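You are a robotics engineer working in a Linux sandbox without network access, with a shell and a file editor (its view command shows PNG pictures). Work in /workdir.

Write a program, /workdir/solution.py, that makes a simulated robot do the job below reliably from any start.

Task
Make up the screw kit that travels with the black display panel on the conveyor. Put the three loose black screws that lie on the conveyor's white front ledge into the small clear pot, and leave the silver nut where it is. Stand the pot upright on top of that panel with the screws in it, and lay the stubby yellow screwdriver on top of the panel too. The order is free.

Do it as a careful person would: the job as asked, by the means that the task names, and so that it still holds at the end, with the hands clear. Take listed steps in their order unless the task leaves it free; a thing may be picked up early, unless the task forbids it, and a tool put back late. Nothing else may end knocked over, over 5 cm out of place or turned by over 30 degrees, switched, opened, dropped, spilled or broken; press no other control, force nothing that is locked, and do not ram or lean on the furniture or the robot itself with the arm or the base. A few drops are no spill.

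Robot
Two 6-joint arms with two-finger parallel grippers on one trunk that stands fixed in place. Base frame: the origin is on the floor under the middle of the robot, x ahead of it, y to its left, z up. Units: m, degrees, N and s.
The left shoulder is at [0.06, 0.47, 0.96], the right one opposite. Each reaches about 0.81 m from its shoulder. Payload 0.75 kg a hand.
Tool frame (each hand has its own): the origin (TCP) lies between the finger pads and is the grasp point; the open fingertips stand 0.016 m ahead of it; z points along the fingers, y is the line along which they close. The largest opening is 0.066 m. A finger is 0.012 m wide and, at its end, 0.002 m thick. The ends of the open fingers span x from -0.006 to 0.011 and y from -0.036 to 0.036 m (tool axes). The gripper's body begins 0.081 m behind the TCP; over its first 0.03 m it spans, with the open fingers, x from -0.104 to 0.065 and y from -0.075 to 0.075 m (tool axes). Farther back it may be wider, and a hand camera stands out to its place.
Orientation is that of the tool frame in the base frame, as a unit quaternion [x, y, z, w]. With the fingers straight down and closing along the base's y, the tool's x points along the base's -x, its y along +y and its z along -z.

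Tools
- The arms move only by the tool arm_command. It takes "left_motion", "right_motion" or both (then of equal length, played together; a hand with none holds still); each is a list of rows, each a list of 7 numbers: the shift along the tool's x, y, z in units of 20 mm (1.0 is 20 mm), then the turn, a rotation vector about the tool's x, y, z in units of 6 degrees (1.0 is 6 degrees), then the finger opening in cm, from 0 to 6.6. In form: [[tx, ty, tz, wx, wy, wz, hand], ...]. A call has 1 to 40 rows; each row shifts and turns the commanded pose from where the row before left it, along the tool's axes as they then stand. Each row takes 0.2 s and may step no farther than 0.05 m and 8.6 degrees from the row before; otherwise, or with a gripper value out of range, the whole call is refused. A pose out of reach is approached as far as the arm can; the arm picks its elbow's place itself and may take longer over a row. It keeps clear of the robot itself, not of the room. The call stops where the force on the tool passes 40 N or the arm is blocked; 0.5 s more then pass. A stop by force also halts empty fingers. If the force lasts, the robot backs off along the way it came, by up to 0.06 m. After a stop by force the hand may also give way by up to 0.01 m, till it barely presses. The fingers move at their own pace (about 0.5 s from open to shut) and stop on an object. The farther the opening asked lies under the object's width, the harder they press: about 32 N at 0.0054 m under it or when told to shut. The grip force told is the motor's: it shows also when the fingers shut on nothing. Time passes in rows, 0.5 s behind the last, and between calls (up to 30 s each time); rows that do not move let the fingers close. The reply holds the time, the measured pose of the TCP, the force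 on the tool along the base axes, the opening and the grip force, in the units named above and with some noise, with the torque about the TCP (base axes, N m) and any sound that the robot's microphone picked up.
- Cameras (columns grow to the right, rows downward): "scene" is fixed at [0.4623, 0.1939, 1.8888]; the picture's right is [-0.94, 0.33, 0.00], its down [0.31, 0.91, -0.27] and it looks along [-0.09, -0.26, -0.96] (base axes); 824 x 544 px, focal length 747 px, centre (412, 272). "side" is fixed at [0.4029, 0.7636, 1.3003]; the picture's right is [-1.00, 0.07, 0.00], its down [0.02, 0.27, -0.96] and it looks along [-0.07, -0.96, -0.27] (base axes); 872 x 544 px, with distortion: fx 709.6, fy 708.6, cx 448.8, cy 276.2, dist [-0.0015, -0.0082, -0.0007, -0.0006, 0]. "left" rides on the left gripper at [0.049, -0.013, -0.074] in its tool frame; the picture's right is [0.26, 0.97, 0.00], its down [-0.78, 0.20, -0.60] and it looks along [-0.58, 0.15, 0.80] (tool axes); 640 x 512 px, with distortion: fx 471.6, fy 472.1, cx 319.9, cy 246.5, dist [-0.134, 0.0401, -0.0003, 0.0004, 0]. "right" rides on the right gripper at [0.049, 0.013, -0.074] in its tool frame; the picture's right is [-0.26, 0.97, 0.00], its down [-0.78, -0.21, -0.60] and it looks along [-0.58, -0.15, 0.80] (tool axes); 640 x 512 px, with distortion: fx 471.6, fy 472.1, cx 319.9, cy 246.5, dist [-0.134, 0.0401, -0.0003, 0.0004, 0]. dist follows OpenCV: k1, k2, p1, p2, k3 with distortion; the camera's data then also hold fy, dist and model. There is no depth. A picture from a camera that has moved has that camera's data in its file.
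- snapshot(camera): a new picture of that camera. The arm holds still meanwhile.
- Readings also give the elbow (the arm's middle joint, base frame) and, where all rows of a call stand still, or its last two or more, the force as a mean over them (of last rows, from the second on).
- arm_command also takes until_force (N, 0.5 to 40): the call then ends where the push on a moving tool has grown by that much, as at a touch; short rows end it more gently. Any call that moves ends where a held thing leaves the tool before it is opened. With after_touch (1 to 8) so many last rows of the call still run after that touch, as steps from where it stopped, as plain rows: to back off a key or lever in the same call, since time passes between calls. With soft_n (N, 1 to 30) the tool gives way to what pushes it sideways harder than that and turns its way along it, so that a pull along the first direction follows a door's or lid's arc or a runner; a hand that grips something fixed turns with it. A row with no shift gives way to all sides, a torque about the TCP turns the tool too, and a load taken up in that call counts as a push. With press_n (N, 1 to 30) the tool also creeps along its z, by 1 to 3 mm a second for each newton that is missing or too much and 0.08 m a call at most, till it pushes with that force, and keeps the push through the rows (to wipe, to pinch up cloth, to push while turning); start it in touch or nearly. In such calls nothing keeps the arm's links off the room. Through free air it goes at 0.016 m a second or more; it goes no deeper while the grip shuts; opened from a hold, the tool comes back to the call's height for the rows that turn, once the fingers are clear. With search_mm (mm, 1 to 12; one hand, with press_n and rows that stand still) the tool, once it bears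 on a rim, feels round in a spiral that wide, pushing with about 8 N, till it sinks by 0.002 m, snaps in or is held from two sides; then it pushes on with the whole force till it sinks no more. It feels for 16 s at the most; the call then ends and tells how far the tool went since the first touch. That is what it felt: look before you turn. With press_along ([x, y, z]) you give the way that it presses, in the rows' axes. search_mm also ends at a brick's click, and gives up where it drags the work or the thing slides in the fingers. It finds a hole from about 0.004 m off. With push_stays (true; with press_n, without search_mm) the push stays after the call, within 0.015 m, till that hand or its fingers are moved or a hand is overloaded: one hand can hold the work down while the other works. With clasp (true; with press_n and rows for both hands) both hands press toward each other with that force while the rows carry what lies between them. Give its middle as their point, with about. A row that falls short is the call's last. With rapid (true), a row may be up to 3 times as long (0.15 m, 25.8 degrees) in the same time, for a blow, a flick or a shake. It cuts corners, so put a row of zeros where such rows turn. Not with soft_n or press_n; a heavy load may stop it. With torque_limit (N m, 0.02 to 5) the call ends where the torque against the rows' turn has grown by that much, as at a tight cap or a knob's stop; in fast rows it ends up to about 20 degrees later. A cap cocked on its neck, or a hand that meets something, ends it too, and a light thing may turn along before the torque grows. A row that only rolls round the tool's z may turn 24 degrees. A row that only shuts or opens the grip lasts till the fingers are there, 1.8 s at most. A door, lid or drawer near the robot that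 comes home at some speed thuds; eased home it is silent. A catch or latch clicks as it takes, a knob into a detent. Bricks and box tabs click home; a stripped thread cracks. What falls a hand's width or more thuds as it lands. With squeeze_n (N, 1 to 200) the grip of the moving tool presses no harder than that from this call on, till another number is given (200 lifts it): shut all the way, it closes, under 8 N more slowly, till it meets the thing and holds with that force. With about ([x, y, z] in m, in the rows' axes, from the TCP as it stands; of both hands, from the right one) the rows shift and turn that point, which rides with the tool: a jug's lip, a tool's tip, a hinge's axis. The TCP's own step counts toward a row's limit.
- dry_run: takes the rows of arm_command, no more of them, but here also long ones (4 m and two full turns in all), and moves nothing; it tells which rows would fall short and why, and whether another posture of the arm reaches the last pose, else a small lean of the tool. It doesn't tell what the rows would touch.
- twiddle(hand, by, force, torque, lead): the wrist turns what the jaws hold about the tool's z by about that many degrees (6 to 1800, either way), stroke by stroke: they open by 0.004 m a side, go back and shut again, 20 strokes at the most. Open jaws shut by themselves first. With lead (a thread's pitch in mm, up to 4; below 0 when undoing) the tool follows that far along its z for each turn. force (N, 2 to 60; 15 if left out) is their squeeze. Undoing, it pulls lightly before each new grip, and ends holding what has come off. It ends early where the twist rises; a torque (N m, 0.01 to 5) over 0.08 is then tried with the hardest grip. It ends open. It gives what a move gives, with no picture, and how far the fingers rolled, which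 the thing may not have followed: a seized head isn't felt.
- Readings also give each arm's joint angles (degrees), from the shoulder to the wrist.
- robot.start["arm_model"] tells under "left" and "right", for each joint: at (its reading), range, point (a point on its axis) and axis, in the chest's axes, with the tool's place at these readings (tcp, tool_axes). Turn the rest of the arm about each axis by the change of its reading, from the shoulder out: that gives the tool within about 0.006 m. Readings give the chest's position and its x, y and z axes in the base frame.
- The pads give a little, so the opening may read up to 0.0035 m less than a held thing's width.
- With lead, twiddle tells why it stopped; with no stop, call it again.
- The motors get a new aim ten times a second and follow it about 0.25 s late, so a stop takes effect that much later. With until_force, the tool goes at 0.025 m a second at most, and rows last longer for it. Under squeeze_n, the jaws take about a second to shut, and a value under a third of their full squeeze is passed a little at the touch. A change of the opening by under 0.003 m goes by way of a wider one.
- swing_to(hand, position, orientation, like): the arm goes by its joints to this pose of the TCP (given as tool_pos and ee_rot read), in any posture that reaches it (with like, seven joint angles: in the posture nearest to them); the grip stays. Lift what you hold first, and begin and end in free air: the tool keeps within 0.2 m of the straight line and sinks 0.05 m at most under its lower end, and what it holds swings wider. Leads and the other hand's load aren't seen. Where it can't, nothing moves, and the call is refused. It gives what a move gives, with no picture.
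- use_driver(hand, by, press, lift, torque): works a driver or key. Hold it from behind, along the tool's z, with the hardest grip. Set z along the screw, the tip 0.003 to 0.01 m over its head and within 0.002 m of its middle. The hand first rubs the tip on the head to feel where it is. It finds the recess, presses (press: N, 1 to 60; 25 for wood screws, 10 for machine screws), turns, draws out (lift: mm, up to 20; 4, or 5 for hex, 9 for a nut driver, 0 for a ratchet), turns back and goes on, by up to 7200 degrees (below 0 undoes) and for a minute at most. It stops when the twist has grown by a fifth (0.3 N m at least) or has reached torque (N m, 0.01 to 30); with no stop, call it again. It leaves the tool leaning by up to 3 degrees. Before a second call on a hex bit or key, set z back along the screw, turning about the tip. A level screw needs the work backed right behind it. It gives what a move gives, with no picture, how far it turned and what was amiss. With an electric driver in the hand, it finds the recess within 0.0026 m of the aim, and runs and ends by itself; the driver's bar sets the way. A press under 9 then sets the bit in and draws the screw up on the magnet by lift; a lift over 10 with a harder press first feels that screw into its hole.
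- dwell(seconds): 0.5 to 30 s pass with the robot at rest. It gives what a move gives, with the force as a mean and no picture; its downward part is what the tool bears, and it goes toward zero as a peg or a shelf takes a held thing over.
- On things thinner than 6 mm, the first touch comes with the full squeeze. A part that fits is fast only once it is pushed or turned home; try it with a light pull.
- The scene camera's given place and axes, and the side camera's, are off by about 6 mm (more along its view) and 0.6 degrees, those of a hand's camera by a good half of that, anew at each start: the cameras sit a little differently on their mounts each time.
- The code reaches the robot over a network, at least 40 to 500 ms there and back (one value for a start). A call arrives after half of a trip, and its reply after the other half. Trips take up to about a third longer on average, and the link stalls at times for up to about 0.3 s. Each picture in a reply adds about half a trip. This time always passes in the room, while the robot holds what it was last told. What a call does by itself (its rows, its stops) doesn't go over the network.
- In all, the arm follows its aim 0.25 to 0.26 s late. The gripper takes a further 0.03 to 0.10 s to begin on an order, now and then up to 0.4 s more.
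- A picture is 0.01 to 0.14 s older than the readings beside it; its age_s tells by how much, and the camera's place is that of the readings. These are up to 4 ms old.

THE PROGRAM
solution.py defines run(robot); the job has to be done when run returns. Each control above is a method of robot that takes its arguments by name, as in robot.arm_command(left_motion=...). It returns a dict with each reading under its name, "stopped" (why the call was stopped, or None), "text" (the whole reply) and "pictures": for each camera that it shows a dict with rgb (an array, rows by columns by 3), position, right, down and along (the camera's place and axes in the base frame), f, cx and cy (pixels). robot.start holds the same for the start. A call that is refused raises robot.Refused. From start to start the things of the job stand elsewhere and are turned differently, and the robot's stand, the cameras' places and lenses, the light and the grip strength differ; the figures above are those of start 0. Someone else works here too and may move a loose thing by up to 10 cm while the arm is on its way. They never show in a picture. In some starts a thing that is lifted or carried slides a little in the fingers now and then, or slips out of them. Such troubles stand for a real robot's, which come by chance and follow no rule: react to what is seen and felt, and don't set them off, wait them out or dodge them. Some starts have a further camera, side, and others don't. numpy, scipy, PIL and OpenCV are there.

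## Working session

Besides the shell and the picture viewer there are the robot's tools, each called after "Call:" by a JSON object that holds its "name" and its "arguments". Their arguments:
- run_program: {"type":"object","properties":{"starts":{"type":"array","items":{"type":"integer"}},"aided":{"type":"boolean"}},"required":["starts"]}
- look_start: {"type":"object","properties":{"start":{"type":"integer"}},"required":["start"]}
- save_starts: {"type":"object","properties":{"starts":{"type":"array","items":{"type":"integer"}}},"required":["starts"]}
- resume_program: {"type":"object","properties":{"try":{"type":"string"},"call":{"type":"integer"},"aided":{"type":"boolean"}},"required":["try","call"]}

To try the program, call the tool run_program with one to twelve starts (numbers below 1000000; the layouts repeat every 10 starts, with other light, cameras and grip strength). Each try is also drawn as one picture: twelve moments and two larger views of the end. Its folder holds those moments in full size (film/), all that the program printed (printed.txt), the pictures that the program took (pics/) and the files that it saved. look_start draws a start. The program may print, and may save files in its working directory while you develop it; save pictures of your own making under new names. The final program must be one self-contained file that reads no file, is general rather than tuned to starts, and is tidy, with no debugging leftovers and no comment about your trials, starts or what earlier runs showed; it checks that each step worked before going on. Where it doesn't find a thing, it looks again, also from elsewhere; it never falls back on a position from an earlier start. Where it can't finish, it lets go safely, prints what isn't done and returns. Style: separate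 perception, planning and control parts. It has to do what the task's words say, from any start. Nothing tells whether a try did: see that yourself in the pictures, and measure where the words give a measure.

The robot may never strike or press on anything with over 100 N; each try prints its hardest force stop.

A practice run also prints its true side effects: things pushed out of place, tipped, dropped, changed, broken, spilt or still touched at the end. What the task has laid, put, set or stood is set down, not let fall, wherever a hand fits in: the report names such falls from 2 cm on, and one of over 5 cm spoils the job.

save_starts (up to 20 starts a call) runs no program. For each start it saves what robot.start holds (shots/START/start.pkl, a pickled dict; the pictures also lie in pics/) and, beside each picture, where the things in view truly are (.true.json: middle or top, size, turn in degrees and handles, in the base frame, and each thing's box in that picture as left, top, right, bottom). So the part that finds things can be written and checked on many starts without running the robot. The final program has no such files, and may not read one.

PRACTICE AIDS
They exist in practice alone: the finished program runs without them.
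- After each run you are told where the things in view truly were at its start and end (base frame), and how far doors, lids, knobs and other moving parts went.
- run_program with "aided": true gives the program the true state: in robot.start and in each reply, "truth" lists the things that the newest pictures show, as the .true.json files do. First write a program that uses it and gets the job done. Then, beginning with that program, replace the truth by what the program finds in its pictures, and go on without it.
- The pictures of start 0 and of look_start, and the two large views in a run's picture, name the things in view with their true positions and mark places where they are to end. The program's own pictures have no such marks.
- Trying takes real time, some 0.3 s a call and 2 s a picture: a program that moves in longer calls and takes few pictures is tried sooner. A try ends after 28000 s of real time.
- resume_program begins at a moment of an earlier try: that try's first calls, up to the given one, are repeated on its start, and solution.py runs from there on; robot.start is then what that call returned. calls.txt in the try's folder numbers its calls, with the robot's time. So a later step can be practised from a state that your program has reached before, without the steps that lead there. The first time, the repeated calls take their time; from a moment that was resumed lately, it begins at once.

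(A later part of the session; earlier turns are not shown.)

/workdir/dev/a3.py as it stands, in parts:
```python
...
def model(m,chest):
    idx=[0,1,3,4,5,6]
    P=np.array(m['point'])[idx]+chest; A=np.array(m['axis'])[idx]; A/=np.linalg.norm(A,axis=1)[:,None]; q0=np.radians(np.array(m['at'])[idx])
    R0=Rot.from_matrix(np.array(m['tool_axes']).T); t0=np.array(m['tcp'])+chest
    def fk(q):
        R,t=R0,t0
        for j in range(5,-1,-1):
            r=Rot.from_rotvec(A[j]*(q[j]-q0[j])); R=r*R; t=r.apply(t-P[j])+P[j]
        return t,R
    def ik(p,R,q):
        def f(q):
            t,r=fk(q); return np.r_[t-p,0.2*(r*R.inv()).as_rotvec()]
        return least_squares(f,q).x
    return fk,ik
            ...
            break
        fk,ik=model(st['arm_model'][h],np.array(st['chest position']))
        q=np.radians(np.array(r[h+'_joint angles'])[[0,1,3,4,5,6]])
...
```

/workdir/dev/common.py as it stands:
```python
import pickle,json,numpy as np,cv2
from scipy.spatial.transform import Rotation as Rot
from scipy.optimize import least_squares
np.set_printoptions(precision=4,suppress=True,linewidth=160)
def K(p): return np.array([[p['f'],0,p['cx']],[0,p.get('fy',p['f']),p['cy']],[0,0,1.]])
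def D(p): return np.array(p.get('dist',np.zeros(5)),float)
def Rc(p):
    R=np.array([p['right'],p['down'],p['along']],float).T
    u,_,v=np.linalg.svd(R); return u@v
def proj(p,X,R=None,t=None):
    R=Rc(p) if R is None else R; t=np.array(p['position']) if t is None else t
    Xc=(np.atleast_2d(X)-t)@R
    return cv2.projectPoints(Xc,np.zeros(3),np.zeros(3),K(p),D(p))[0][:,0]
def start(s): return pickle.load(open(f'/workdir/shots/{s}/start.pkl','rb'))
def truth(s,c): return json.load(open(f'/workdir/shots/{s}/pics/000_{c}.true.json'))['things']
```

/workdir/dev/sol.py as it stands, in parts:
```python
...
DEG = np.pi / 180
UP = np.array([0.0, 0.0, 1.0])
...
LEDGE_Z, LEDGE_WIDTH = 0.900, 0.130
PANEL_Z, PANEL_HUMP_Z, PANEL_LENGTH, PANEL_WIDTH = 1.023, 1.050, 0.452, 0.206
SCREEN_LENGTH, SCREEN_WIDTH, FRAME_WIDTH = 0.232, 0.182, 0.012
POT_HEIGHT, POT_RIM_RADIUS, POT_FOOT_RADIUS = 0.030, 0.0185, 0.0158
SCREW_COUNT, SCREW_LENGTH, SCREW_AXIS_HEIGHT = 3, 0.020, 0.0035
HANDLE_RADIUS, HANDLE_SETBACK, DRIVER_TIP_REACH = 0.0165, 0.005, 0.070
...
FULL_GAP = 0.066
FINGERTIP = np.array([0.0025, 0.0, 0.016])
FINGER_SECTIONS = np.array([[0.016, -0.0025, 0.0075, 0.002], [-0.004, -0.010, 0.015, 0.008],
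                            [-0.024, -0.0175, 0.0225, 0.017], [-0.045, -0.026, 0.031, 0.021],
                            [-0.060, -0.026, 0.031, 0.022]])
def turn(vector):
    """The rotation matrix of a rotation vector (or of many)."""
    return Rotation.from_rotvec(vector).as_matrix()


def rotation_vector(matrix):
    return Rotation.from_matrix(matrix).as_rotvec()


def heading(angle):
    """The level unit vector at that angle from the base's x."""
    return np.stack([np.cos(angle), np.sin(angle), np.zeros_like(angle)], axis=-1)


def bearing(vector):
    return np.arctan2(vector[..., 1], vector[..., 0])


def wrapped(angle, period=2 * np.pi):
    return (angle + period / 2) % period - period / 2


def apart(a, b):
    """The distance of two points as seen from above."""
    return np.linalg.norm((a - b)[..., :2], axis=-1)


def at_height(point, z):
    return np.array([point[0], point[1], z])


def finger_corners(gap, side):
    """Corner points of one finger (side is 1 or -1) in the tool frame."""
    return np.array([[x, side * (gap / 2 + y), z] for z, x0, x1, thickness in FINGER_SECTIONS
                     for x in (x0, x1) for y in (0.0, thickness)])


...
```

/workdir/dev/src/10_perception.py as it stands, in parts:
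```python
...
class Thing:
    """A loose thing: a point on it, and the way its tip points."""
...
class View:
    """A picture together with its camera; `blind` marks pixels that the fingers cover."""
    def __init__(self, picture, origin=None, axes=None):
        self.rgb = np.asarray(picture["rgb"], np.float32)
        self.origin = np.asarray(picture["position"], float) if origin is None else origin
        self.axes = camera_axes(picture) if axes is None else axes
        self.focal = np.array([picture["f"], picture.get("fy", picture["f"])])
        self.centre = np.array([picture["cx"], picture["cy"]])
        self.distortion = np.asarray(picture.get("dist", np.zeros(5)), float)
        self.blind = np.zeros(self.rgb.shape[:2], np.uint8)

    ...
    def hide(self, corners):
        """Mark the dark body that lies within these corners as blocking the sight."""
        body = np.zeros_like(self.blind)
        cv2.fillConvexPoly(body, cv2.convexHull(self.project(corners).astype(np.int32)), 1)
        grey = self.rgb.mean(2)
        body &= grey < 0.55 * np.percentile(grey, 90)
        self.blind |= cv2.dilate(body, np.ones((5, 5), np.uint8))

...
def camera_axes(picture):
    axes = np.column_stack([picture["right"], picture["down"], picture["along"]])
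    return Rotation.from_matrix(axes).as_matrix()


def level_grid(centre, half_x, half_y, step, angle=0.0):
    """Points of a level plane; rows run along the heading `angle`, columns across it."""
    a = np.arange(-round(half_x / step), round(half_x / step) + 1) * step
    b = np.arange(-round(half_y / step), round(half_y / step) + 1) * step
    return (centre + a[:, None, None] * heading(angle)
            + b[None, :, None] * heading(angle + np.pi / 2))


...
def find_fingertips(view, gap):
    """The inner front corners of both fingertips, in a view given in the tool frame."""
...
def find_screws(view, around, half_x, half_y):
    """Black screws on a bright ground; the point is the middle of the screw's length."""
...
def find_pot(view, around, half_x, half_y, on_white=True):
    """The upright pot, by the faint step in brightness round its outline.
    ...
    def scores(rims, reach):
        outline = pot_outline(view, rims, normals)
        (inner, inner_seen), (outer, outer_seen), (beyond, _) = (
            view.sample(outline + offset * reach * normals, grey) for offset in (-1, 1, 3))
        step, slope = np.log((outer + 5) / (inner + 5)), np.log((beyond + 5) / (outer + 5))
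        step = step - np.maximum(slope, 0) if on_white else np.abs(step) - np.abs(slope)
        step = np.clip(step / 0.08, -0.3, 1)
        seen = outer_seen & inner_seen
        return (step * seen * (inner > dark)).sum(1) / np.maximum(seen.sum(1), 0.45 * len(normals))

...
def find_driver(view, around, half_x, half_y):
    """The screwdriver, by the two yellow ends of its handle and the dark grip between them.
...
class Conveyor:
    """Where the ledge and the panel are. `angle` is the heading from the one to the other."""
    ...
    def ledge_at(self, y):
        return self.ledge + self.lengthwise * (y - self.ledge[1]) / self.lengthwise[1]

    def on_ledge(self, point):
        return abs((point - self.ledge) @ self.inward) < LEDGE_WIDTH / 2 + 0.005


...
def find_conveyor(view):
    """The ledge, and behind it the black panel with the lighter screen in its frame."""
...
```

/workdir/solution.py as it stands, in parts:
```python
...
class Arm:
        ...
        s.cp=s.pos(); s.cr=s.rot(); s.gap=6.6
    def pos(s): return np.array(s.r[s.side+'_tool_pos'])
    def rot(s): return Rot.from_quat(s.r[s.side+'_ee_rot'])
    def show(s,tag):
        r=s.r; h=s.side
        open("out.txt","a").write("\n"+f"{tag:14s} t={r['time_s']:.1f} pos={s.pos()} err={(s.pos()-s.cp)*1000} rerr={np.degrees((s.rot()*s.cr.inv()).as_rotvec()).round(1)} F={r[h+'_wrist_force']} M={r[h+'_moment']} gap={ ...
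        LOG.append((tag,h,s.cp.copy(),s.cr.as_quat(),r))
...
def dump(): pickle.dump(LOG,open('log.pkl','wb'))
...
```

```bash
cd /workdir/dev; sed -i 's/0.030, 0.0185, 0.0158/0.030, 0.0189, 0.0161/' src/00_head.py; sed -i 's|np.clip(step / 0.08, -0.3, 1)|np.clip(step / 0.06, -0.3, 1)|' src/10_perception.py
cat > src/20_planning.py <<'E'
# ========================================================================== planning

WRIST_BEHIND_TCP = 0.200
EASY_REACH, FULL_REACH = 0.560, 0.590
LEAST_TWIST = 22 * DEG
SCREW_GAP, WIDE_GAP = 0.018, 0.054
SHANK_SHIFT = 0.0035
DROP_DEPTH = 0.0135
CARRY_RISE = PANEL_Z - LEDGE_Z + 0.030


@dataclass(frozen=True)
class Attitude:
    """How a hand is turned. Each angle may also be an array, for many candidates at once.

    With all three at zero the fingers point down and the hand's camera is on the side away
    from the robot. Pitch tips the fingers toward the camera's side, roll along their line
    of closing, and yaw turns the whole about the vertical, which keeps a load level.
    """
    yaw: float
    pitch: float = 0.0
    roll: float = 0.0

    @property
    def angles(self):
        return np.stack([self.yaw, self.pitch, self.roll], axis=-1)

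    @property
    def axes(self):
        return Rotation.from_euler("ZYX", self.angles * [1, -1, 1] + [0, 0, np.pi]).as_matrix()

    @staticmethod
    def of(axes):
        yaw, pitch, roll = Rotation.from_matrix(axes).as_euler("ZYX")
        return Attitude(yaw, -pitch, wrapped(roll - np.pi))

    @staticmethod
    def grid(yaws, pitches, rolls):
        """All combinations of these angles, given in degrees."""
        return Attitude(*(part.ravel() * DEG for part in np.meshgrid(yaws, pitches, rolls)))


@dataclass
class Choice:
    """The best attitude for a place, and what it costs; an infinite cost means none will do."""
    cost: float
    attitude: Attitude = None
    point: np.ndarray = None


def box_distance(centre, half_sizes, angle):
    axes = turn(angle * UP)

    def distance(points):
        excess = abs((points - centre) @ axes) - half_sizes
        return np.linalg.norm(np.maximum(excess, 0), axis=-1) + np.minimum(excess.max(-1), 0)
    return distance


def rod_distance(start, end, radius):
    line = end - start

    def distance(points):
        share = np.clip((points - start) @ line / (line @ line), 0, 1)
        return np.linalg.norm(points - start - share[..., None] * line, axis=-1) - radius
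    return distance


def pot_distance(rim):
    def distance(points):
        side, above = apart(points, rim) - POT_RIM_RADIUS, points[..., 2] - rim[2]
        return np.where((side > 0) & (above > 0), np.hypot(side, above), np.maximum(side, above))
    return distance


def driver_shapes(driver):
    axis = heading(driver.angle)
    return [rod_distance(driver.point - 0.008 * axis, driver.point + 0.018 * axis, 0.018),
            rod_distance(driver.point, driver.point + DRIVER_TIP_REACH * axis, 0.004)]


@dataclass
class Layout:
    """What is known to be where."""
    conveyor: Conveyor
    screws: list = field(default_factory=list)
    pot: Thing = None
    driver: Thing = None

    def obstacles(self, besides=None):
        """Distance functions of all that a hand must keep off, the furniture with a margin."""
        conveyor = self.conveyor
        pallet = conveyor.ledge + (LEDGE_WIDTH / 2 + 0.15) * conveyor.inward
        hump = conveyor.panel - 1.45 * (conveyor.screen - conveyor.panel)
        shapes = [
            box_distance(pallet, [0.15, 2.0, 0.025], conveyor.angle),
            box_distance(conveyor.panel - 0.1 * UP,
                         [PANEL_WIDTH / 2 + 0.012, PANEL_LENGTH / 2 + 0.03, 0.1], conveyor.angle),
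            box_distance(at_height(hump, PANEL_HUMP_Z - 0.1), [PANEL_WIDTH / 2, 0.09, 0.1],
                         conveyor.angle)]
        if self.pot is not None and self.pot is not besides:
            shapes.append(pot_distance(self.pot.point))
        if self.driver is not None and self.driver is not besides:
            shapes += driver_shapes(self.driver)
        return shapes


def on_panel(thing):
    return thing is not None and thing.point[2] > PANEL_Z


def hand_points(gap):
    """Points on the fingers, their rail, the camera and its bracket, in the tool frame."""
    def block(xs, ys, zs):
        return np.stack(np.meshgrid(xs, ys, zs), axis=-1).reshape(-1, 3)
    fingers = [finger_corners(gap, side) for side in (1, -1)]
    between = [(corners[4:] + corners[:-4]) / 2 for corners in fingers]
    return np.vstack(fingers + between + [
        block([-0.028, 0.022], np.linspace(-0.075, 0.075, 5), [-0.075, -0.105]),
        block([0.040, 0.068], [-0.028, 0.028], [-0.070, -0.100]),
        block([-0.070, -0.108], [-0.024, 0.024], [-0.100, -0.145])])


def attitude_costs(shoulder, attitudes, tcp, gap, obstacles, headroom):
    """How awkward each attitude is for reach, for the wrist's range, for room and for sight.

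    `headroom` is the height by which the hand must be able to rise from there.
    """
    axes = attitudes.axes
    tcp = np.broadcast_to(tcp, (len(axes), 3))
    arm = tcp - WRIST_BEHIND_TCP * axes[:, :, 2] - shoulder
    reach = np.linalg.norm(arm + headroom * UP, axis=1)
    twist = abs(wrapped(attitudes.yaw - bearing(arm)))
    local = hand_points(gap)
    points = tcp[:, None] + local @ axes.transpose(0, 2, 1)
    lever = np.linalg.norm(local - FINGERTIP, axis=1)
    above_ledge = np.where(local[:, 2] < -0.02, points[..., 2] - LEDGE_Z, 1.0)
    room = np.min([distance(points) for distance in obstacles] + [above_ledge], axis=0)
    room = (room - 0.07 * lever).min(1)
    sight = axes @ np.array([-0.46, 0.0, 0.89])
    slant = np.arccos(np.clip(-sight[:, 2], -1, 1))
    cost = (40 * np.maximum(reach - EASY_REACH, 0) + 300 * np.maximum(0.005 - room, 0)
            + 3 * np.maximum(slant - 25 * DEG, 0) + 2 * np.maximum(2 * LEAST_TWIST - twist, 0))
    possible = (reach < FULL_REACH) & (twist > LEAST_TWIST) & (room > -0.003) & (slant < 55 * DEG)
    return np.where(possible, cost, np.inf)


def cheapest(costs, attitudes, point):
    index = np.argmin(costs)
    return Choice(costs[index], Attitude(*attitudes.angles[index]), point)


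def tip_to_tcp(tip, attitude):
    return tip - attitude.axes @ FINGERTIP


def grip_to_tcp(point, attitude, depth):
    """The TCP that has the fingers' middle line through a point and their tips `depth` under it."""
    along = attitude.axes[..., 2]
    return tip_to_tcp(point - depth * along / along[..., 2:], attitude)


def screw_grip(screw, attitude):
    """The TCP for fingertips that stand on the ledge on either side of the shank."""
    shank = at_height(screw.point + SHANK_SHIFT * heading(screw.angle), LEDGE_Z + SCREW_AXIS_HEIGHT)
    corner = 0.005 * abs(np.sin(attitude.pitch)) + SCREW_GAP / 2 * abs(np.sin(attitude.roll))
    return grip_to_tcp(shank, attitude, (SCREW_AXIS_HEIGHT - corner)[..., None])


def pot_grip(pot, attitude):
    floor = PANEL_Z if on_panel(pot) else LEDGE_Z
    return grip_to_tcp(at_height(pot.point, floor + 0.022), attitude, 0.012)


def driver_grip(driver, attitude):
    return grip_to_tcp(driver.point, attitude, 0.008)


def plan_screw_grip(shoulder, layout, screw):
    attitudes = Attitude.grid(screw.angle / DEG + np.array([0, 180]), np.arange(-28, 29, 2),
                              np.arange(-12, 13, 2))
    costs = attitude_costs(shoulder, attitudes, screw_grip(screw, attitudes), SCREW_GAP,
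                           layout.obstacles(), 0.06)
    lean = (attitudes.pitch / (20 * DEG)) ** 2 + (attitudes.roll / (8 * DEG)) ** 2
    return cheapest(costs + lean, attitudes, screw.point)


def plan_screw_drop(shoulder, layout):
    attitudes = Attitude.grid(np.arange(0, 360, 15), np.arange(-12, 41, 4), np.arange(-20, 21, 4))
    tcp = grip_to_tcp(layout.pot.point, attitudes, DROP_DEPTH)
    costs = attitude_costs(shoulder, attitudes, tcp, 0.01, layout.obstacles(layout.pot), 0.05)
    lean = (attitudes.pitch / (20 * DEG)) ** 2 + (attitudes.roll / (14 * DEG)) ** 2
    return cheapest(costs + lean, attitudes, layout.pot.point)


def drop_offset(attitude, gap, screw_middle):
    """Where the fingertips go, from the rim's centre, so that fingers and screw clear the wall.

    `screw_middle` is how far the screw's middle lies from the fingertips along the tool's x.
    """
    axes = attitude.axes
    outline = [axes @ [screw_middle + end * SCREW_LENGTH / 2, side * 0.004, -SCREW_AXIS_HEIGHT]
               for end in (1, -1) for side in (1, -1)]
    for side in (1, -1):
        corners = (finger_corners(gap, side) - FINGERTIP) @ axes.T
        for low, high in zip(corners[:4], corners[4:8]):
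            outline.append(low + (high - low) * (DROP_DEPTH - low[2]) / (high[2] - low[2]))
    shifts = level_grid(-DROP_DEPTH * UP, 0.012, 0.012, 0.0005).reshape(-1, 3)
    widest = apart(shifts[:, None], -np.array(outline)).max(1)
    return shifts[np.argmin(widest)]


def plan_setting_down(shoulder, layout, thing, grip, grip_tcp):
    """The best spot and yaw on the screen for a thing that is held in that attitude."""
    conveyor = layout.conveyor
    attitudes = Attitude.grid(np.arange(0, 360, 15), [grip.pitch / DEG], [grip.roll / DEG])
    other = layout.driver if thing is layout.pot else layout.pot
    shapes = layout.obstacles(thing)
    neighbours = shapes[3:] if on_panel(other) else []
    swivel = wrapped(attitudes.yaw - grip.yaw)
    length = DRIVER_TIP_REACH - 0.02 if thing is layout.driver else 0.0
    screen = box_distance(conveyor.screen, [SCREEN_WIDTH / 2, SCREEN_LENGTH / 2, 1.0],
                          conveyor.angle)
    centre = conveyor.screen + (thing.point[2] - LEDGE_Z) * UP
    best = Choice(np.inf)
    for spot in level_grid(centre, 0.06, 0.08, 0.02, conveyor.angle).reshape(-1, 3):
        extent = spot + np.linspace(0, length, 3)[:, None, None] * heading(thing.angle + swivel)
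        inside = -screen(extent).max(0)
        free = np.min([distance(extent).min(0) for distance in neighbours] + [inside + 1], axis=0)
        tcp = grip_tcp(replace(thing, point=spot), attitudes)
        costs = (attitude_costs(shoulder, attitudes, tcp, FULL_GAP, shapes, 0.04)
                 + 40 * np.maximum(0.07 - inside, 0) + 40 * np.maximum(0.07 - free, 0)
                 + 0.3 * abs(swivel) + np.where((inside < 0.03) | (free < 0.035), np.inf, 0))
        best = min(best, cheapest(costs, attitudes, spot), key=lambda choice: choice.cost)
    return best


def plan_transfer(shoulder, layout, thing):
    """A grip on the pot or the screwdriver, and the setting down that goes with it."""
    if thing is layout.pot:
        attitudes, grip_tcp = Attitude.grid(np.arange(0, 360, 10), np.arange(0, 46, 5), [0]), pot_grip
    else:
        attitudes, grip_tcp = Attitude.grid(thing.angle / DEG + np.array([0, 180]),
                                            np.arange(-24, 37, 6), np.arange(-16, 17, 4)), driver_grip
    costs = attitude_costs(shoulder, attitudes, grip_tcp(thing, attitudes), WIDE_GAP,
                           layout.obstacles(thing), 0.07)
    costs += (attitudes.pitch / (35 * DEG)) ** 2 + (attitudes.roll / (10 * DEG)) ** 2
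    best = Choice(np.inf), Choice(np.inf)
    for lean in np.unique(attitudes.angles[np.argsort(costs)[:40], 1:], axis=0):
        same_lean = (attitudes.angles[:, 1:] == lean).all(1)
        grip = cheapest(np.where(same_lean, costs, np.inf), attitudes, thing.point)
        if grip.cost < total_cost(best):
            plan = grip, plan_setting_down(shoulder, layout, thing, grip.attitude, grip_tcp)
            best = min(best, plan, key=total_cost)
    return best


def total_cost(choices):
    return sum(choice.cost for choice in choices)


E
cat > src/30_control.py <<'E'
# =========================================================================== control

class Setback(Exception):
    """A step did not work; the job looks anew and goes on from what it sees."""


class Linkage:
    """The kinematics of one arm, from the model that the robot gives."""
    MOVING = [0, 1, 3, 4, 5, 6]

    def __init__(self, start, side):
        model = start["arm_model"][side]
        chest, chest_axes = np.array(start["chest position"]), np.array(start["chest axes"])
        self.points = chest + np.array(model["point"])[self.MOVING] @ chest_axes
        axes = np.array(model["axis"])[self.MOVING] @ chest_axes
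        self.axes = axes / np.linalg.norm(axes, axis=1, keepdims=True)
        self.home = np.array(model["at"])[self.MOVING] * DEG
        self.limits = np.array(model["range"])[self.MOVING].T * DEG
        self.tcp = chest + np.array(model["tcp"]) @ chest_axes
        self.tool = Rotation.from_matrix((np.array(model["tool_axes"]) @ chest_axes).T).as_matrix()
        self.shoulder = self.points[1]

    def forward(self, joints):
        """The TCP, the tool's axes and the Jacobian at these joint angles."""
        rotation, shift, axes, points = np.eye(3), np.zeros(3), [], []
        for axis, point, step in zip(self.axes, self.points,
                                     turn(self.axes * (joints - self.home)[:, None])):
            axes.append(rotation @ axis)
            points.append(rotation @ point + shift)
            rotation = rotation @ step
            shift = points[-1] - rotation @ point
        tcp = rotation @ self.tcp + shift
        return tcp, rotation @ self.tool, np.hstack([np.cross(axes, tcp - points), axes]).T

    def inverse(self, tcp, axes, joints):
        """The joint angles for a pose, near the given ones."""
        for _ in range(25):
            now, now_axes, jacobian = self.forward(joints)
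            error = np.concatenate([tcp - now, rotation_vector(axes @ now_axes.T)])
            if abs(error).max() < 1e-5:
                return joints
            step = np.linalg.solve(jacobian.T @ jacobian + 1e-6 * np.eye(6), jacobian.T @ error)
            joints = joints + step * min(1, 0.3 / abs(step).max())
        raise Setback("a pose is out of reach")


class Arm:
    """One arm, with its gripper and its camera.

    A joint only starts to move once its command leads it by some slack. The slack of each
    joint in each direction is learnt from the readings and added to every command.
    """

    def __init__(self, robot, side):
        self.robot, self.side = robot, side
        self.linkage = Linkage(robot.start, side)
        self.slack = np.array([[-0.2, -1.2, -0.8, -0.1, -0.45, -0.25],
                               [0.2, 0.5, 0.45, 0.1, 0.35, 0.25]]) * DEG
        self.opening = FULL_GAP
        self.read(robot.start)
        self.command = self.joints
        self.told_mount = self.mount = self.mount_in(robot.start["pictures"][side])
        self.height_error = 0.0

    def read(self, reply):
        def value(name):
            return np.array(reply[f"{self.side}_{name}"], float)
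        self.tcp = value("tool_pos")
        self.axes = Rotation.from_quat(value("ee_rot")).as_matrix()
        self.gap, self.force = float(value("finger_gap")), value("wrist_force")
        self.joints = self.linkage.inverse(self.tcp, self.axes,
                                           value("joint angles")[Linkage.MOVING] * DEG)

    @property
    def tip(self):
        return self.tcp + self.axes @ FINGERTIP

    # ---- the camera

    def picture(self):
        return self.robot.snapshot(camera=self.side)["pictures"][self.side]

    def mount_in(self, picture):
        """The camera's place and axes in the tool frame, as the robot tells them."""
        return (picture["position"] - self.tcp) @ self.axes, self.axes.T @ camera_axes(picture)

    def measure_mount(self):
        """Where the camera truly sits, from the open fingertips against a white ground."""
        picture = self.picture()
        self.read(self.robot.dwell(seconds=0.5))
        origin, axes = self.told_mount = self.mount_in(picture)
        corners = find_fingertips(View(picture, origin, axes), self.gap)
        if corners is None:
            return None
        span = corners[0] - corners[1]
        twist = turn((np.pi / 2 - bearing(span)) * UP)
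        middle = np.array([FINGER_SECTIONS[0, 2], 0.0, FINGERTIP[2]])
        scale = self.gap / np.linalg.norm(span)
        return middle + scale * twist @ (origin - corners.mean(0)), twist @ axes

    def look(self):
        """A view from the hand; its told place also brings the tool's pose up to date."""
        picture = self.picture()
        self.axes = camera_axes(picture) @ self.told_mount[1].T
        self.tcp = picture["position"] - self.axes @ self.told_mount[0]
        self.joints = self.linkage.inverse(self.tcp, self.axes, self.joints)
        view = View(picture, self.tcp + self.axes @ self.mount[0], self.axes @ self.mount[1])
        for side in (1, -1):
            view.hide(self.tcp + finger_corners(self.gap, side) @ self.axes.T)
        return view

    # ---- moving

    def rows_to(self, command):
        """Rows that take the commanded pose to that of these joint angles."""
        (tcp, axes, _), (end, end_axes, _) = map(self.linkage.forward, (self.command, command))
        rotation = rotation_vector(axes.T @ end_axes)
        count = 1 + int(max(np.linalg.norm(end - tcp) / 0.048, np.linalg.norm(rotation) / (8 * DEG)))
        self.command = command
        return [np.concatenate([(end - tcp) @ axes @ turn(rotation * k / count) / count / 0.02,
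                                rotation / count / (6 * DEG), [round(self.opening * 100, 3)]]).tolist()
                for k in range(count)]

    def send(self, rows, **options):
        for first in range(0, len(rows), 40):
            reply = self.robot.arm_command(**{f"{self.side}_motion": rows[first:first + 40]},
                                           **options)
            self.read(reply)
            if reply["stopped"]:
                self.command = self.joints
                raise Setback(f"the {self.side} arm was {reply['stopped']}")

    def unwound(self, tcp, attitude):
        """An attitude's angles, with the yaw counted within the wrist's range."""
        out = bearing(tcp - WRIST_BEHIND_TCP * attitude.axes[:, 2] - self.linkage.shoulder)
        return replace(attitude, yaw=out + (attitude.yaw - out) % (2 * np.pi)).angles

    def move(self, tcp, attitude=None, speed=0.15, rest=1):
        """Go along a straight line, and learn the slack from where the joints come to rest."""
        first = self.unwound(self.tcp, Attitude.of(self.axes))
        last = first if attitude is None else self.unwound(tcp, attitude)
        count = 1 + int(max(np.linalg.norm(tcp - self.tcp) / (0.2 * speed),
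                            np.linalg.norm(last - first) / (7 * DEG)))
        path = [self.joints]
        for share in np.arange(1, count + 1) / count:
            path.append(self.linkage.inverse(self.tcp + share * (tcp - self.tcp),
                                             Attitude(*(first + share * (last - first))).axes,
                                             path[-1]))
        low, high = self.linkage.limits
        if ((path[-1] < low + DEG) | (path[-1] > high - DEG)).any():
            raise Setback("a pose is beyond a joint's range")
        lead, ways, rows = self.command - self.joints, np.zeros(6), []
        for before, after in zip(path, path[1:]):
            ways = np.where(abs(after - before) * count > 0.04 * DEG, np.sign(after - before), ways)
            lead = np.select([ways < 0, ways > 0], self.slack, lead)
            if not rows:
                rows += self.rows_to(before + lead)
            rows += self.rows_to(after + lead)
        self.send(rows + self.rows_to(self.command) * rest)
        lead = self.command - self.joints
        self.slack = np.where([ways < 0, ways > 0], lead, self.slack)

    def settle(self, tcp, attitude, tolerance=0.0012, speed=0.08):
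        """Go to a pose, and correct until the readings agree with it."""
        for attempt in range(4):
            askew = np.linalg.norm(rotation_vector(self.axes.T @ attitude.axes)) > 1.5 * DEG
            off = apart(self.tcp, tcp) > tolerance or abs(self.tcp[2] - tcp[2]) > 2 * tolerance
            if not (askew or off):
                return
            self.move(tcp, attitude if askew else None, speed)
        if np.linalg.norm(self.tcp - tcp) > 0.012:
            raise Setback(f"the {self.side} hand does not get to where it is sent")

    def touch_down(self, tcp, beyond=0.012):
        """Sink in small steps toward a pose and past it, until the hand stops following."""
        slack, stalled = self.slack, 0
        self.move(tcp + 0.004 * UP, speed=0.03)
        self.slack = slack
        while stalled < 2:
            if self.tcp[2] < tcp[2] - beyond:
                raise Setback("no surface is felt where one should be")
            height = self.tcp[2]
            jacobian = self.linkage.forward(self.joints)[2]
            step = np.linalg.solve(jacobian, [0, 0, -0.002, 0, 0, 0])
            self.send(self.rows_to(self.command + step))
            stalled = stalled + 1 if height - self.tcp[2] < 0.0007 else 0

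    def set_fingers(self, opening, squeeze=200):
        self.opening = float(np.clip(opening, 0, FULL_GAP))
        self.send(self.rows_to(self.command) * 2, squeeze_n=squeeze)

    def anchor(self):
        """In free air, tie the commanded pose to a known one again."""
        joints = self.joints
        self.read(self.robot.swing_to(
            hand=self.side, position=self.tcp.tolist(),
            orientation=Rotation.from_matrix(self.axes).as_quat().tolist(),
            like=(np.insert(joints, 2, 0) / DEG).tolist()))
        self.command = joints


E
cat > src/40_job.py <<'E'
class Job:
    """The steps of the job, each checked by sight or by touch."""

    def __init__(self, robot):
        self.robot = robot
        self.arms = [Arm(robot, side) for side in ("left", "right")]
        self.busy = list(self.arms)
        self.layout = None
        self.screws_in_pot = 0

    def park(self, arm):
        self.rise(arm, 1.09)
        arm.move(at_height(arm.linkage.shoulder + [0.2, 0, 0], 1.10),
                 Attitude(80 * DEG if arm.side == "left" else -80 * DEG), speed=0.22)
        arm.anchor()
        self.busy.remove(arm)

    def rise(self, arm, height):
        if arm.tcp[2] < height - 0.02:
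            inward = (arm.linkage.shoulder - arm.tcp) * [1, 1, 0]
            arm.move(at_height(arm.tcp + 0.5 * (height - arm.tcp[2]) * inward, height))

    def use(self, arm):
        for other in [other for other in self.busy if other is not arm]:
            self.park(other)
        self.busy = [arm] if arm else []

    def scene(self):
        self.use(None)
        return View(self.robot.snapshot(camera="scene")["pictures"]["scene"])

    def survey(self):
        view = self.scene()
        conveyor = find_conveyor(view)
        ledge = conveyor.ledge
        layout = self.layout = Layout(conveyor)
        layout.driver = (find_driver(view, ledge + HANDLE_RADIUS * UP, 0.1, 0.5)
                         or find_driver(view, conveyor.screen + HANDLE_RADIUS * UP, 0.11, 0.14))
        layout.pot = (find_pot(view, ledge + POT_HEIGHT * UP, 0.06, 0.45)
                      or find_pot(view, conveyor.screen + POT_HEIGHT * UP, 0.08, 0.11, False))
        screws = find_screws(view, ledge + SCREW_AXIS_HEIGHT * UP, 0.08, 0.5)
        layout.screws = [s for s in screws if conveyor.on_ledge(s.point)
                         and all(d(s.point + 0.012 * UP) > 0.008 for d in layout.obstacles()[3:])]
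        print(layout)

    def calibrate(self, arm):
        self.use(arm)
        mounts = []
        for shift in (0.0, 0.03, -0.03, 0.06, 0.09):
            y = arm.linkage.shoulder[1]
            spot = self.layout.conveyor.ledge_at(y + np.sign(y) * shift)
            arm.move(spot + [-0.03, 0, 0.085], Attitude(np.pi), speed=0.2, rest=8)
            mount = arm.measure_mount()
            print(arm.side, mount and mount[0], arm.told_mount[0])
            if mount is not None:
                if any(np.linalg.norm(mount[0] - other[0]) < 0.001 for other in mounts):
                    arm.mount = mount
                    return
                mounts.append(mount)
        raise Setback("the fingertips are not seen")

    def first_look(self, arm, point, attitude):
        """Bring the open hand to where its camera has a point between the fingertips."""
        self.use(arm)
        sight = attitude.axes @ (FINGERTIP - [0.005, 0, 0] - arm.mount[0])
        tip = point + sight * (LEDGE_Z + 0.07 - point[2]) / sight[2]
        tip[0] = min(tip[0], point[0] + 0.012)
        tcp = tip_to_tcp(tip, attitude)
        arm.opening = FULL_GAP
        if arm.tcp[2] > 1.05:
            inward = (arm.linkage.shoulder - tcp) * [1, 1, 0]
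            arm.move(at_height(tcp + 0.1 * inward, 1.05), attitude, speed=0.2, rest=0)
        arm.settle(tcp, attitude, 0.005, speed=0.15)
        return arm.look()

    def see_screw(self, view, screw, within):
        found = find_screws(view, screw.point, within + 0.02, within + 0.02)
        found = [other for other in found if apart(other.point, screw.point) < within]
        if not found:
            raise Setback("the screw is not where it was")
        return min(found, key=lambda other: apart(other.point, screw.point))

    def see_pot(self, view, pot, within):
        found = find_pot(view, at_height(pot.point, LEDGE_Z + POT_HEIGHT), within, within)
        if found is None:
            raise Setback("the pot is not where it was")
        return found

    def see_driver(self, view, driver, within):
        found = find_driver(view, driver.point, within + 0.04, within + 0.04)
        if found is None:
            raise Setback("the screwdriver is not where it was")
        return found

    def steer(self, arm, thing, see, aim, attitude, height, tolerance):
        """Hover over a thing, and correct until the camera finds the hand in line with it."""
        for _ in range(4):
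            arm.settle(aim(thing, attitude) + height * UP, attitude, 0.7 * tolerance)
            thing = see(arm.look(), thing, 0.016)
            miss = apart(aim(thing, attitude), arm.tcp)
            print(f"   steer h={height:.3f} miss={(aim(thing, attitude) + height * UP - arm.tcp) * 1000} ang={thing.angle / DEG:.0f} sc={thing.score:.4f} z={thing.point[2]:.4f}")
            if miss < tolerance:
                return thing
        if miss > 2 * tolerance:
            raise Setback("the hand does not come into line")
        return thing

    def move_screw(self, screw):
        layout = self.layout
        plans = {arm: (plan_screw_grip(arm.linkage.shoulder, layout, screw),
                       plan_screw_drop(arm.linkage.shoulder, layout)) for arm in self.arms}
        arm = min(plans, key=lambda arm: total_cost(plans[arm]))
        if np.isinf(total_cost(plans[arm])):
            raise Setback("no hand can take a screw to the pot")
        grip, drop = plans[arm]
        print("screw", arm.side, grip.cost, grip.attitude.angles / DEG, drop.cost, drop.attitude.angles / DEG)
        screw = self.see_screw(self.first_look(arm, screw.point, grip.attitude), screw, 0.03)
        attitude = replace(grip.attitude,
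                           yaw=grip.attitude.yaw + wrapped(screw.angle - grip.attitude.yaw, np.pi))
        arm.opening = SCREW_GAP
        screw = self.steer(arm, screw, self.see_screw, screw_grip, attitude, 0.038, 0.004)
        screw = self.steer(arm, screw, self.see_screw, screw_grip, attitude, 0.012, 0.0018)
        arm.touch_down(screw_grip(screw, attitude))
        screw = self.see_screw(arm.look(), screw, 0.016)
        print("   touch", (screw_grip(screw, attitude) - arm.tcp) * 1000, arm.force)
        middle = (screw.point - arm.tip) @ arm.axes[:, 0]
        arm.set_fingers(0)
        print("   gap", arm.gap, middle)
        arm.move(arm.tcp + 0.055 * UP, speed=0.08)
        arm.look()
        if arm.gap < 0.001:
            raise Setback("the screw is not in the fingers")
        offset = drop_offset(drop.attitude, arm.gap + 0.004, middle)

        def aim(pot, attitude):
            return tip_to_tcp(at_height(pot.point, LEDGE_Z + POT_HEIGHT) + offset, attitude)
        back = -0.015 * heading(drop.attitude.yaw)
        arm.settle(aim(layout.pot, drop.attitude) + back + 0.045 * UP, drop.attitude, 0.005)
        pot = self.see_pot(arm.look(), layout.pot, 0.03)
        pot = self.steer(arm, pot, self.see_pot, aim, drop.attitude, DROP_DEPTH + 0.008, 0.0018)
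        arm.move(aim(pot, drop.attitude), speed=0.03)
        try:
            pot = self.see_pot(arm.look(), pot, 0.008)
            print("   in pot", (aim(pot, drop.attitude) - arm.tcp) * 1000, pot.point[2], pot.score)
        except Setback:
            print("   pot unseen")
        arm.set_fingers(arm.gap + 0.005)
        arm.move(arm.tcp + 0.045 * UP, speed=0.06)
        self.see_pot(self.first_look(arm, pot.point, drop.attitude), pot, 0.02)
        self.screws_in_pot += 1

    def move_to_panel(self, thing):
        layout = self.layout
        see, aim = (self.see_pot, pot_grip) if thing is layout.pot else (self.see_driver, driver_grip)
        plans = {arm: plan_transfer(arm.linkage.shoulder, layout, thing) for arm in self.arms}
        arm = min(plans, key=lambda arm: total_cost(plans[arm]))
        if np.isinf(total_cost(plans[arm])):
            raise Setback("no hand can take it to the panel")
        grip, place = plans[arm]
        print("transfer", arm.side, grip.cost, grip.attitude.angles / DEG, place.cost, place.attitude.angles / DEG, place.point)
        thing = see(self.first_look(arm, thing.point, grip.attitude), thing, 0.03)
        arm.opening = WIDE_GAP
        thing = self.steer(arm, thing, see, aim, grip.attitude, 0.03, 0.0025)
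        arm.settle(aim(thing, grip.attitude), grip.attitude, speed=0.05)
        arm.look()
        arm.set_fingers(0, 25)
        print("   gap", arm.gap)
        held_at = arm.tcp[2]
        arm.look()
        arm.move(arm.tcp + 0.05 * UP, speed=0.08)
        target = at_height(aim(replace(thing, point=place.point), place.attitude),
                           held_at + PANEL_Z - LEDGE_Z)
        arm.move(np.array([arm.tcp[0] - 0.01, target[1], held_at + CARRY_RISE]), grip.attitude, speed=0.1)
        arm.settle(at_height(target, held_at + CARRY_RISE), place.attitude, 0.005, speed=0.1)
        arm.look()
        arm.settle(target + 0.014 * UP, place.attitude, 0.004, speed=0.05)
        arm.touch_down(target)
        print("   touch", (target - arm.tcp) * 1000, arm.force, arm.gap)
        arm.set_fingers(arm.gap + 0.006)
        arm.set_fingers(FULL_GAP)
        arm.move(arm.tcp + 0.04 * UP, speed=0.06)
        arm.look()

    def run(self):
        self.survey()
        for arm in self.arms[::-1]:
            self.calibrate(arm)
        for _ in range(3):
            try:
                if not on_panel(self.layout.driver):
                    self.move_to_panel(self.layout.driver)
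                    self.survey()
                for screw in self.layout.screws[::-1]:
                    self.move_screw(screw)
                self.survey()
                self.move_to_panel(self.layout.pot)
                self.survey()
                return
            except Setback as setback:
                print("SETBACK", setback)
                self.survey()


def run(robot):
    Job(robot).run()
E
cat > devtail.py <<'E'


# ---- development log
import pickle as _pickle, sys as _sys, builtins as _b
np.set_printoptions(precision=4, suppress=True, linewidth=200)
_run = run
_LOG = []
_F = open('trace.txt', 'w')
def print(*a, **k):
    _b.print(*a, **k, file=_F); _F.flush()
class _Spy:
    def __init__(s, r): s._r = r; s.start = r.start; s.Refused = r.Refused; s.n = 0
    def __getattr__(s, name):
        f = getattr(s._r, name)
        def g(**k):
            r = f(**k)
            if name == 'snapshot':
                print(f'#  pic {s.n} {k["camera"]}'); s.n += 1
                _LOG.append(dict(kind='pic', cam=k['camera'], pic={a: b for a, b in r['pictures'][k['camera']].items() if a != 'rgb'}, truth=r.get('truth')))
            else:
                _LOG.append(dict(kind=name, args=k, reply={a: b for a, b in r.items() if a != 'pictures'}))
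                extra = [l for l in r['text'].split('\n') if not l.startswith(('left', 'right', 'chest', 'time_s'))]
                if extra: print('#  TEXT', r['time_s'], extra)
            return r
        return g
_look = Arm.look
def _l(s):
    v = _look(s); _LOG[-1].update(origin=v.origin, axes=v.axes, tcp=s.tcp, tool=s.axes, gap=s.gap); return v
Arm.look = _l
_move = Arm.move
def _m(s, tcp, attitude=None, *a, **k):
    p = s.tcp
    _move(s, tcp, attitude, *a, **k)
    print(f'~  {s.side[0]} t={_LOG[-1]["reply"]["time_s"]} to {tcp} by {((tcp-p)*1e3).round(1)} err {((s.tcp-tcp)*1e3).round(1)} F {s.force} gap {s.gap}')
Arm.move = _m
_send = Arm.send
def _s(s, rows, **k):
    _send(s, rows, **k)
    if _sys._getframe(1).f_code.co_name != 'move': print(f'~    {_sys._getframe(1).f_code.co_name} tcp {s.tcp} F {s.force} gap {s.gap}')
Arm.send = _s
def run(robot):
    try: _run(_Spy(robot))
    finally:
        _pickle.dump(_LOG, open('log.pkl', 'wb'))
        for l in open('trace.txt'):
            if l.startswith(('SETBACK', 'Setback', 'Not done', 'Done')): _b.print(l.rstrip()[:200])
E
cat > build.sh <<'E'
cd /workdir/dev; cat src/*.py > sol.py; if [ "$1" = final ]; then cp sol.py ../solution.py; else cat sol.py devtail.py > ../solution.py; fi
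E
sh build.sh; cat > a9.py <<'E'
from common import *
from sol import *
import time
def layout_of(s):
    T={}
    for c in ('scene','left','right','side'):
        for t in truth(s,c): T.setdefault(t['name'],{})[tuple(t['centre'])]=t
    pan=at_height(np.array(list(T['display panel'])[0]),PANEL_Z)
    c=Conveyor(0.0,np.array([pan[0]-0.197,0,0.9]),pan,pan+[0,0.098,0])
    d=list(T['stubby screwdriver'].values())[0]
    S=[Thing(np.array(p),a*DEG) for p,a in zip(sorted(T['black screw'],key=lambda p:p[1]),(14,-12,167))]
    return Layout(c,S,Thing(np.array(list(T['small pot'])[0])+[0,0,.015]),Thing(np.array(d['handles'][0]),d['yaw']*DEG))
SH={'l':np.array([.06,.47,.96]),'r':np.array([.06,-.47,.96])}
def f(c): return f'{c.cost:.1f}'+(str((c.attitude.angles/DEG).round().astype(int).tolist()) if np.isfinite(c.cost) else '')
if __name__=='__main__':
  for s in range(10):
    L=layout_of(s); t0=time.time(); o=[]
    h,p=min(((h,plan_transfer(SH[h],L,L.driver)) for h in SH),key=lambda x:total_cost(x[1])); o.append(f'drv {h} {f(p[0])} {f(p[1])} {((p[1].point-L.conveyor.screen)[:2]*1e3).round()}')
    L.driver=Thing(p[1].point,L.driver.angle+p[1].attitude.yaw-p[0].attitude.yaw)
    for sc in L.screws:
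        h,p=min(((h,(plan_screw_grip(SH[h],L,sc),plan_screw_drop(SH[h],L))) for h in SH),key=lambda x:total_cost(x[1])); o.append(f'{h} {f(p[0])} {f(p[1])}')
    h,p=min(((h,plan_transfer(SH[h],L,L.pot)) for h in SH),key=lambda x:total_cost(x[1])); o.append(f'pot {h} {f(p[0])} {f(p[1])} {p[1].point is not None and ((p[1].point-L.conveyor.screen)[:2]*1e3).round()}')
    print(s,' | '.join(o),round(time.time()-t0,1))
E
python3 a9.py
```

```text
0 drv l 1.1[31, 36, 0] 2.9[0, 36, 0] [ 0. 80.] | r 0.6[14, 8, -2] 0.0[0, 4, 0] | r 0.2[-12, 8, 2] 0.0[0, 4, 0] | r 1.9[347, 10, 6] 0.0[0, 4, 0] | pot l 1.4[330, 40, 0] 1.9[345, 40, 0] [-20.   0.] 5.2
1 drv l 0.5[14, 24, 0] 0.9[0, 24, 0] [-20.  40.] | r 0.3[14, 8, -2] 0.0[0, 4, 0] | r 0.6[-12, 8, 4] 0.0[0, 4, 0] | l 0.0[347, 2, 0] 1.0[345, 16, -8] | pot l 1.0[340, 35, 0] 0.8[345, 35, 0] [-20. -40.] 4.9
2 drv l 0.5[32, 24, 0] 1.2[15, 24, 0] [20. 60.] | r 0.2[14, 10, 0] 0.4[0, 12, 0] | l 0.2[-12, 8, 0] 0.7[345, 16, -4] | l 0.1[347, 4, 0] 0.7[345, 16, -4] | pot l 0.7[340, 30, 0] 0.2[0, 30, 0] [-20. -40.] 4.6
3 drv l 0.7[25, 30, 0] 1.4[0, 30, 0] [20. 40.] | r 0.3[14, 8, -2] 0.0[0, 4, 0] | r 0.6[-12, 8, 4] 0.0[0, 4, 0] | l 0.0[347, 2, 0] 1.5[255, 20, 8] | pot l 1.0[340, 35, 0] 0.7[345, 35, 0] [-20. -40.] 4.7
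4 drv l 1.8[325, 36, 0] 1.0[285, 36, 0] [0. 0.] | r 0.3[14, 8, -2] 0.2[0, 8, 0] | l 1.1[-12, 10, -6] 0.9[345, 16, -4] | l 0.0[347, 2, 0] 0.9[345, 16, -4] | pot l 1.0[340, 35, 0] 2.1[345, 35, 0] [-40. -60.] 5.0
5 drv l 1.1[29, 36, 0] 1.5[15, 36, 0] [20. 60.] | r 0.4[14, 8, -2] 0.7[15, 12, 4] | l 0.2[-12, 8, 2] 0.4[345, 12, -4] | l 0.3[347, 2, 0] 0.4[345, 12, -4] | pot l 1.3[0, 40, 0] 0.4[0, 40, 0] [-20. -40.] 5.3Traceback (most recent call last):
  File "/workdir/dev/a9.py", line 18, in <module>
    h,p=min(((h,plan_transfer(SH[h],L,L.driver)) for h in SH),key=lambda x:total_cost(x[1])); o.append(f'drv {h} {f(p[0])} {f(p[1])} {((p[1].point-L.conveyor.screen)[:2]*1e3).round()}')
                                                                                                                                        ~~~~~~~~~~^~~~~~~~~~~~~~~~~~
TypeError: unsupported operand type(s) for -: 'NoneType' and 'float'
```

```bash
cd /workdir/dev; python3 - <<'E'
s=open('src/20_planning.py').read()
s=s.replace("WRIST_BEHIND_TCP = 0.200\n","WRIST_BEHIND_TCP, ARM_LENGTH = 0.200, 0.606\n").replace("LEAST_TWIST = 22 * DEG","LEAST_TWIST = 15 * DEG")
s=s.replace('''def attitude_costs(''','''def wrist_posture(shoulder, tcp, axes):
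    """The line from the shoulder to the wrist, and the last joint's turn from its dead spot."""
    arm = tcp - WRIST_BEHIND_TCP * axes[..., 2] - shoulder
    reach = np.linalg.norm(arm, axis=-1, keepdims=True)
    slope = np.arcsin(arm[..., 2:] / reach) - np.arccos(np.minimum(reach / ARM_LENGTH, 1))
    forearm = np.cos(slope) * heading(bearing(arm)) + np.sin(slope) * UP
    return arm, bearing(np.einsum("...i,...ij->...j", forearm, axes)) % (2 * np.pi)


def attitude_costs(''')
s=s.replace('''    arm = tcp - WRIST_BEHIND_TCP * axes[:, :, 2] - shoulder
    reach = np.linalg.norm(arm + headroom * UP, axis=1)
    twist = abs(wrapped(attitudes.yaw - bearing(arm)))
''','''    arm, twist = wrist_posture(shoulder, tcp, axes)
    reach, twist = np.linalg.norm(arm + headroom * UP, axis=1), abs(wrapped(twist))
''')
s=s.replace('''        attitudes, grip_tcp = Attitude.grid(thing.angle / DEG + np.array([0, 180]),
                                            np.arange(-24, 37, 6), np.arange(-16, 17, 4)), driver_grip
''','''        yaws = thing.angle / DEG + np.add.outer([0, 180], np.arange(-15, 16, 3)).ravel()
        attitudes, grip_tcp = Attitude.grid(yaws, np.arange(-24, 37, 6), np.arange(-15, 16, 5)), driver_grip
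''')
s=s.replace('''    best = Choice(np.inf), Choice(np.inf)
''','''    if thing is layout.driver:
        costs += (wrapped(attitudes.yaw - thing.angle, np.pi) / (8 * DEG)) ** 2
    best = Choice(np.inf), Choice(np.inf)
''')
s=s.replace('''    for lean in np.unique(attitudes.angles[np.argsort(costs)[:40], 1:], axis=0):
        same_lean = (attitudes.angles[:, 1:] == lean).all(1)
        grip = cheapest(np.where(same_lean, costs, np.inf), attitudes, thing.point)
''','''    for pitch in np.unique(attitudes.pitch)[::-1]:
        grip = cheapest(np.where(attitudes.pitch == pitch, costs, np.inf), attitudes, thing.point)
''')
open('src/20_planning.py','w').write(s)
s=open('src/30_control.py').read()
s=s.replace('''        out = bearing(tcp - WRIST_BEHIND_TCP * attitude.axes[:, 2] - self.linkage.shoulder)
        return replace(attitude, yaw=out + (attitude.yaw - out) % (2 * np.pi)).angles
''','''        arm, twist = wrist_posture(self.linkage.shoulder, tcp, attitude.axes)
        about = bearing(arm) + twist
        return replace(attitude, yaw=about + wrapped(attitude.yaw - about)).angles
''')
open('src/30_control.py','w').write(s)
E
sh build.sh; python3 a9.py | cut -c1-250 | tail -5
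```

```text
5 drv l 0.7[29, 30, 0] 1.6[0, 30, 0] [20. 60.] | r 0.2[14, 8, -2] 0.6[90, 12, -4] | l 0.2[-12, 8, 0] 0.4[330, 12, 0] | l 0.0[347, 2, 0] 0.4[330, 12, 0] | pot l 1.0[0, 35, 0] 0.3[345, 35, 0] [-20. -40.] 4.5
6 drv l 1.2[321, 36, 0] 2.4[300, 36, 0] [-20.  20.] | r 0.2[14, 8, -2] 0.1[0, 4, 0] | r 0.2[-12, 8, 2] 0.1[0, 4, 0] | r 1.9[347, 10, 6] 0.1[0, 4, 0] | pot l 1.6[310, 40, 0] 2.7[315, 40, 0] [40. 80.] 4.4
7 drv l 0.5[48, 24, 0] 1.0[300, 24, 0] [-20.  40.] | r 0.2[14, 8, -2] 0.0[0, 4, 0] | r 0.6[-12, 8, 4] 0.0[0, 4, 0] | l 0.0[347, 2, 0] 0.8[330, 16, -4] | pot l 1.0[270, 35, 0] 1.3[285, 35, 0] [-40. -60.] 5.0
8 drv l 0.3[30, 18, 0] 0.7[15, 18, 0] [-20.  40.] | r 0.2[14, 8, -2] 0.0[0, 4, 0] | l 0.2[-12, 8, 0] 0.4[270, 12, 0] | l 0.0[347, 2, 0] 0.4[270, 12, 0] | pot l 0.7[0, 30, 0] 0.3[345, 30, 0] [  0. -40.] 4.7
9 drv l 1.1[54, 36, 0] 1.4[345, 36, 0] [20. 40.] | r 0.2[14, 8, -2] 0.0[0, 4, 0] | r 0.2[-12, 8, 0] 0.0[0, 4, 0] | r 1.1[347, 6, 4] 0.0[0, 4, 0] | pot l 1.3[270, 40, 0] 1.0[330, 40, 0] [-20. -40.] 4.1
```

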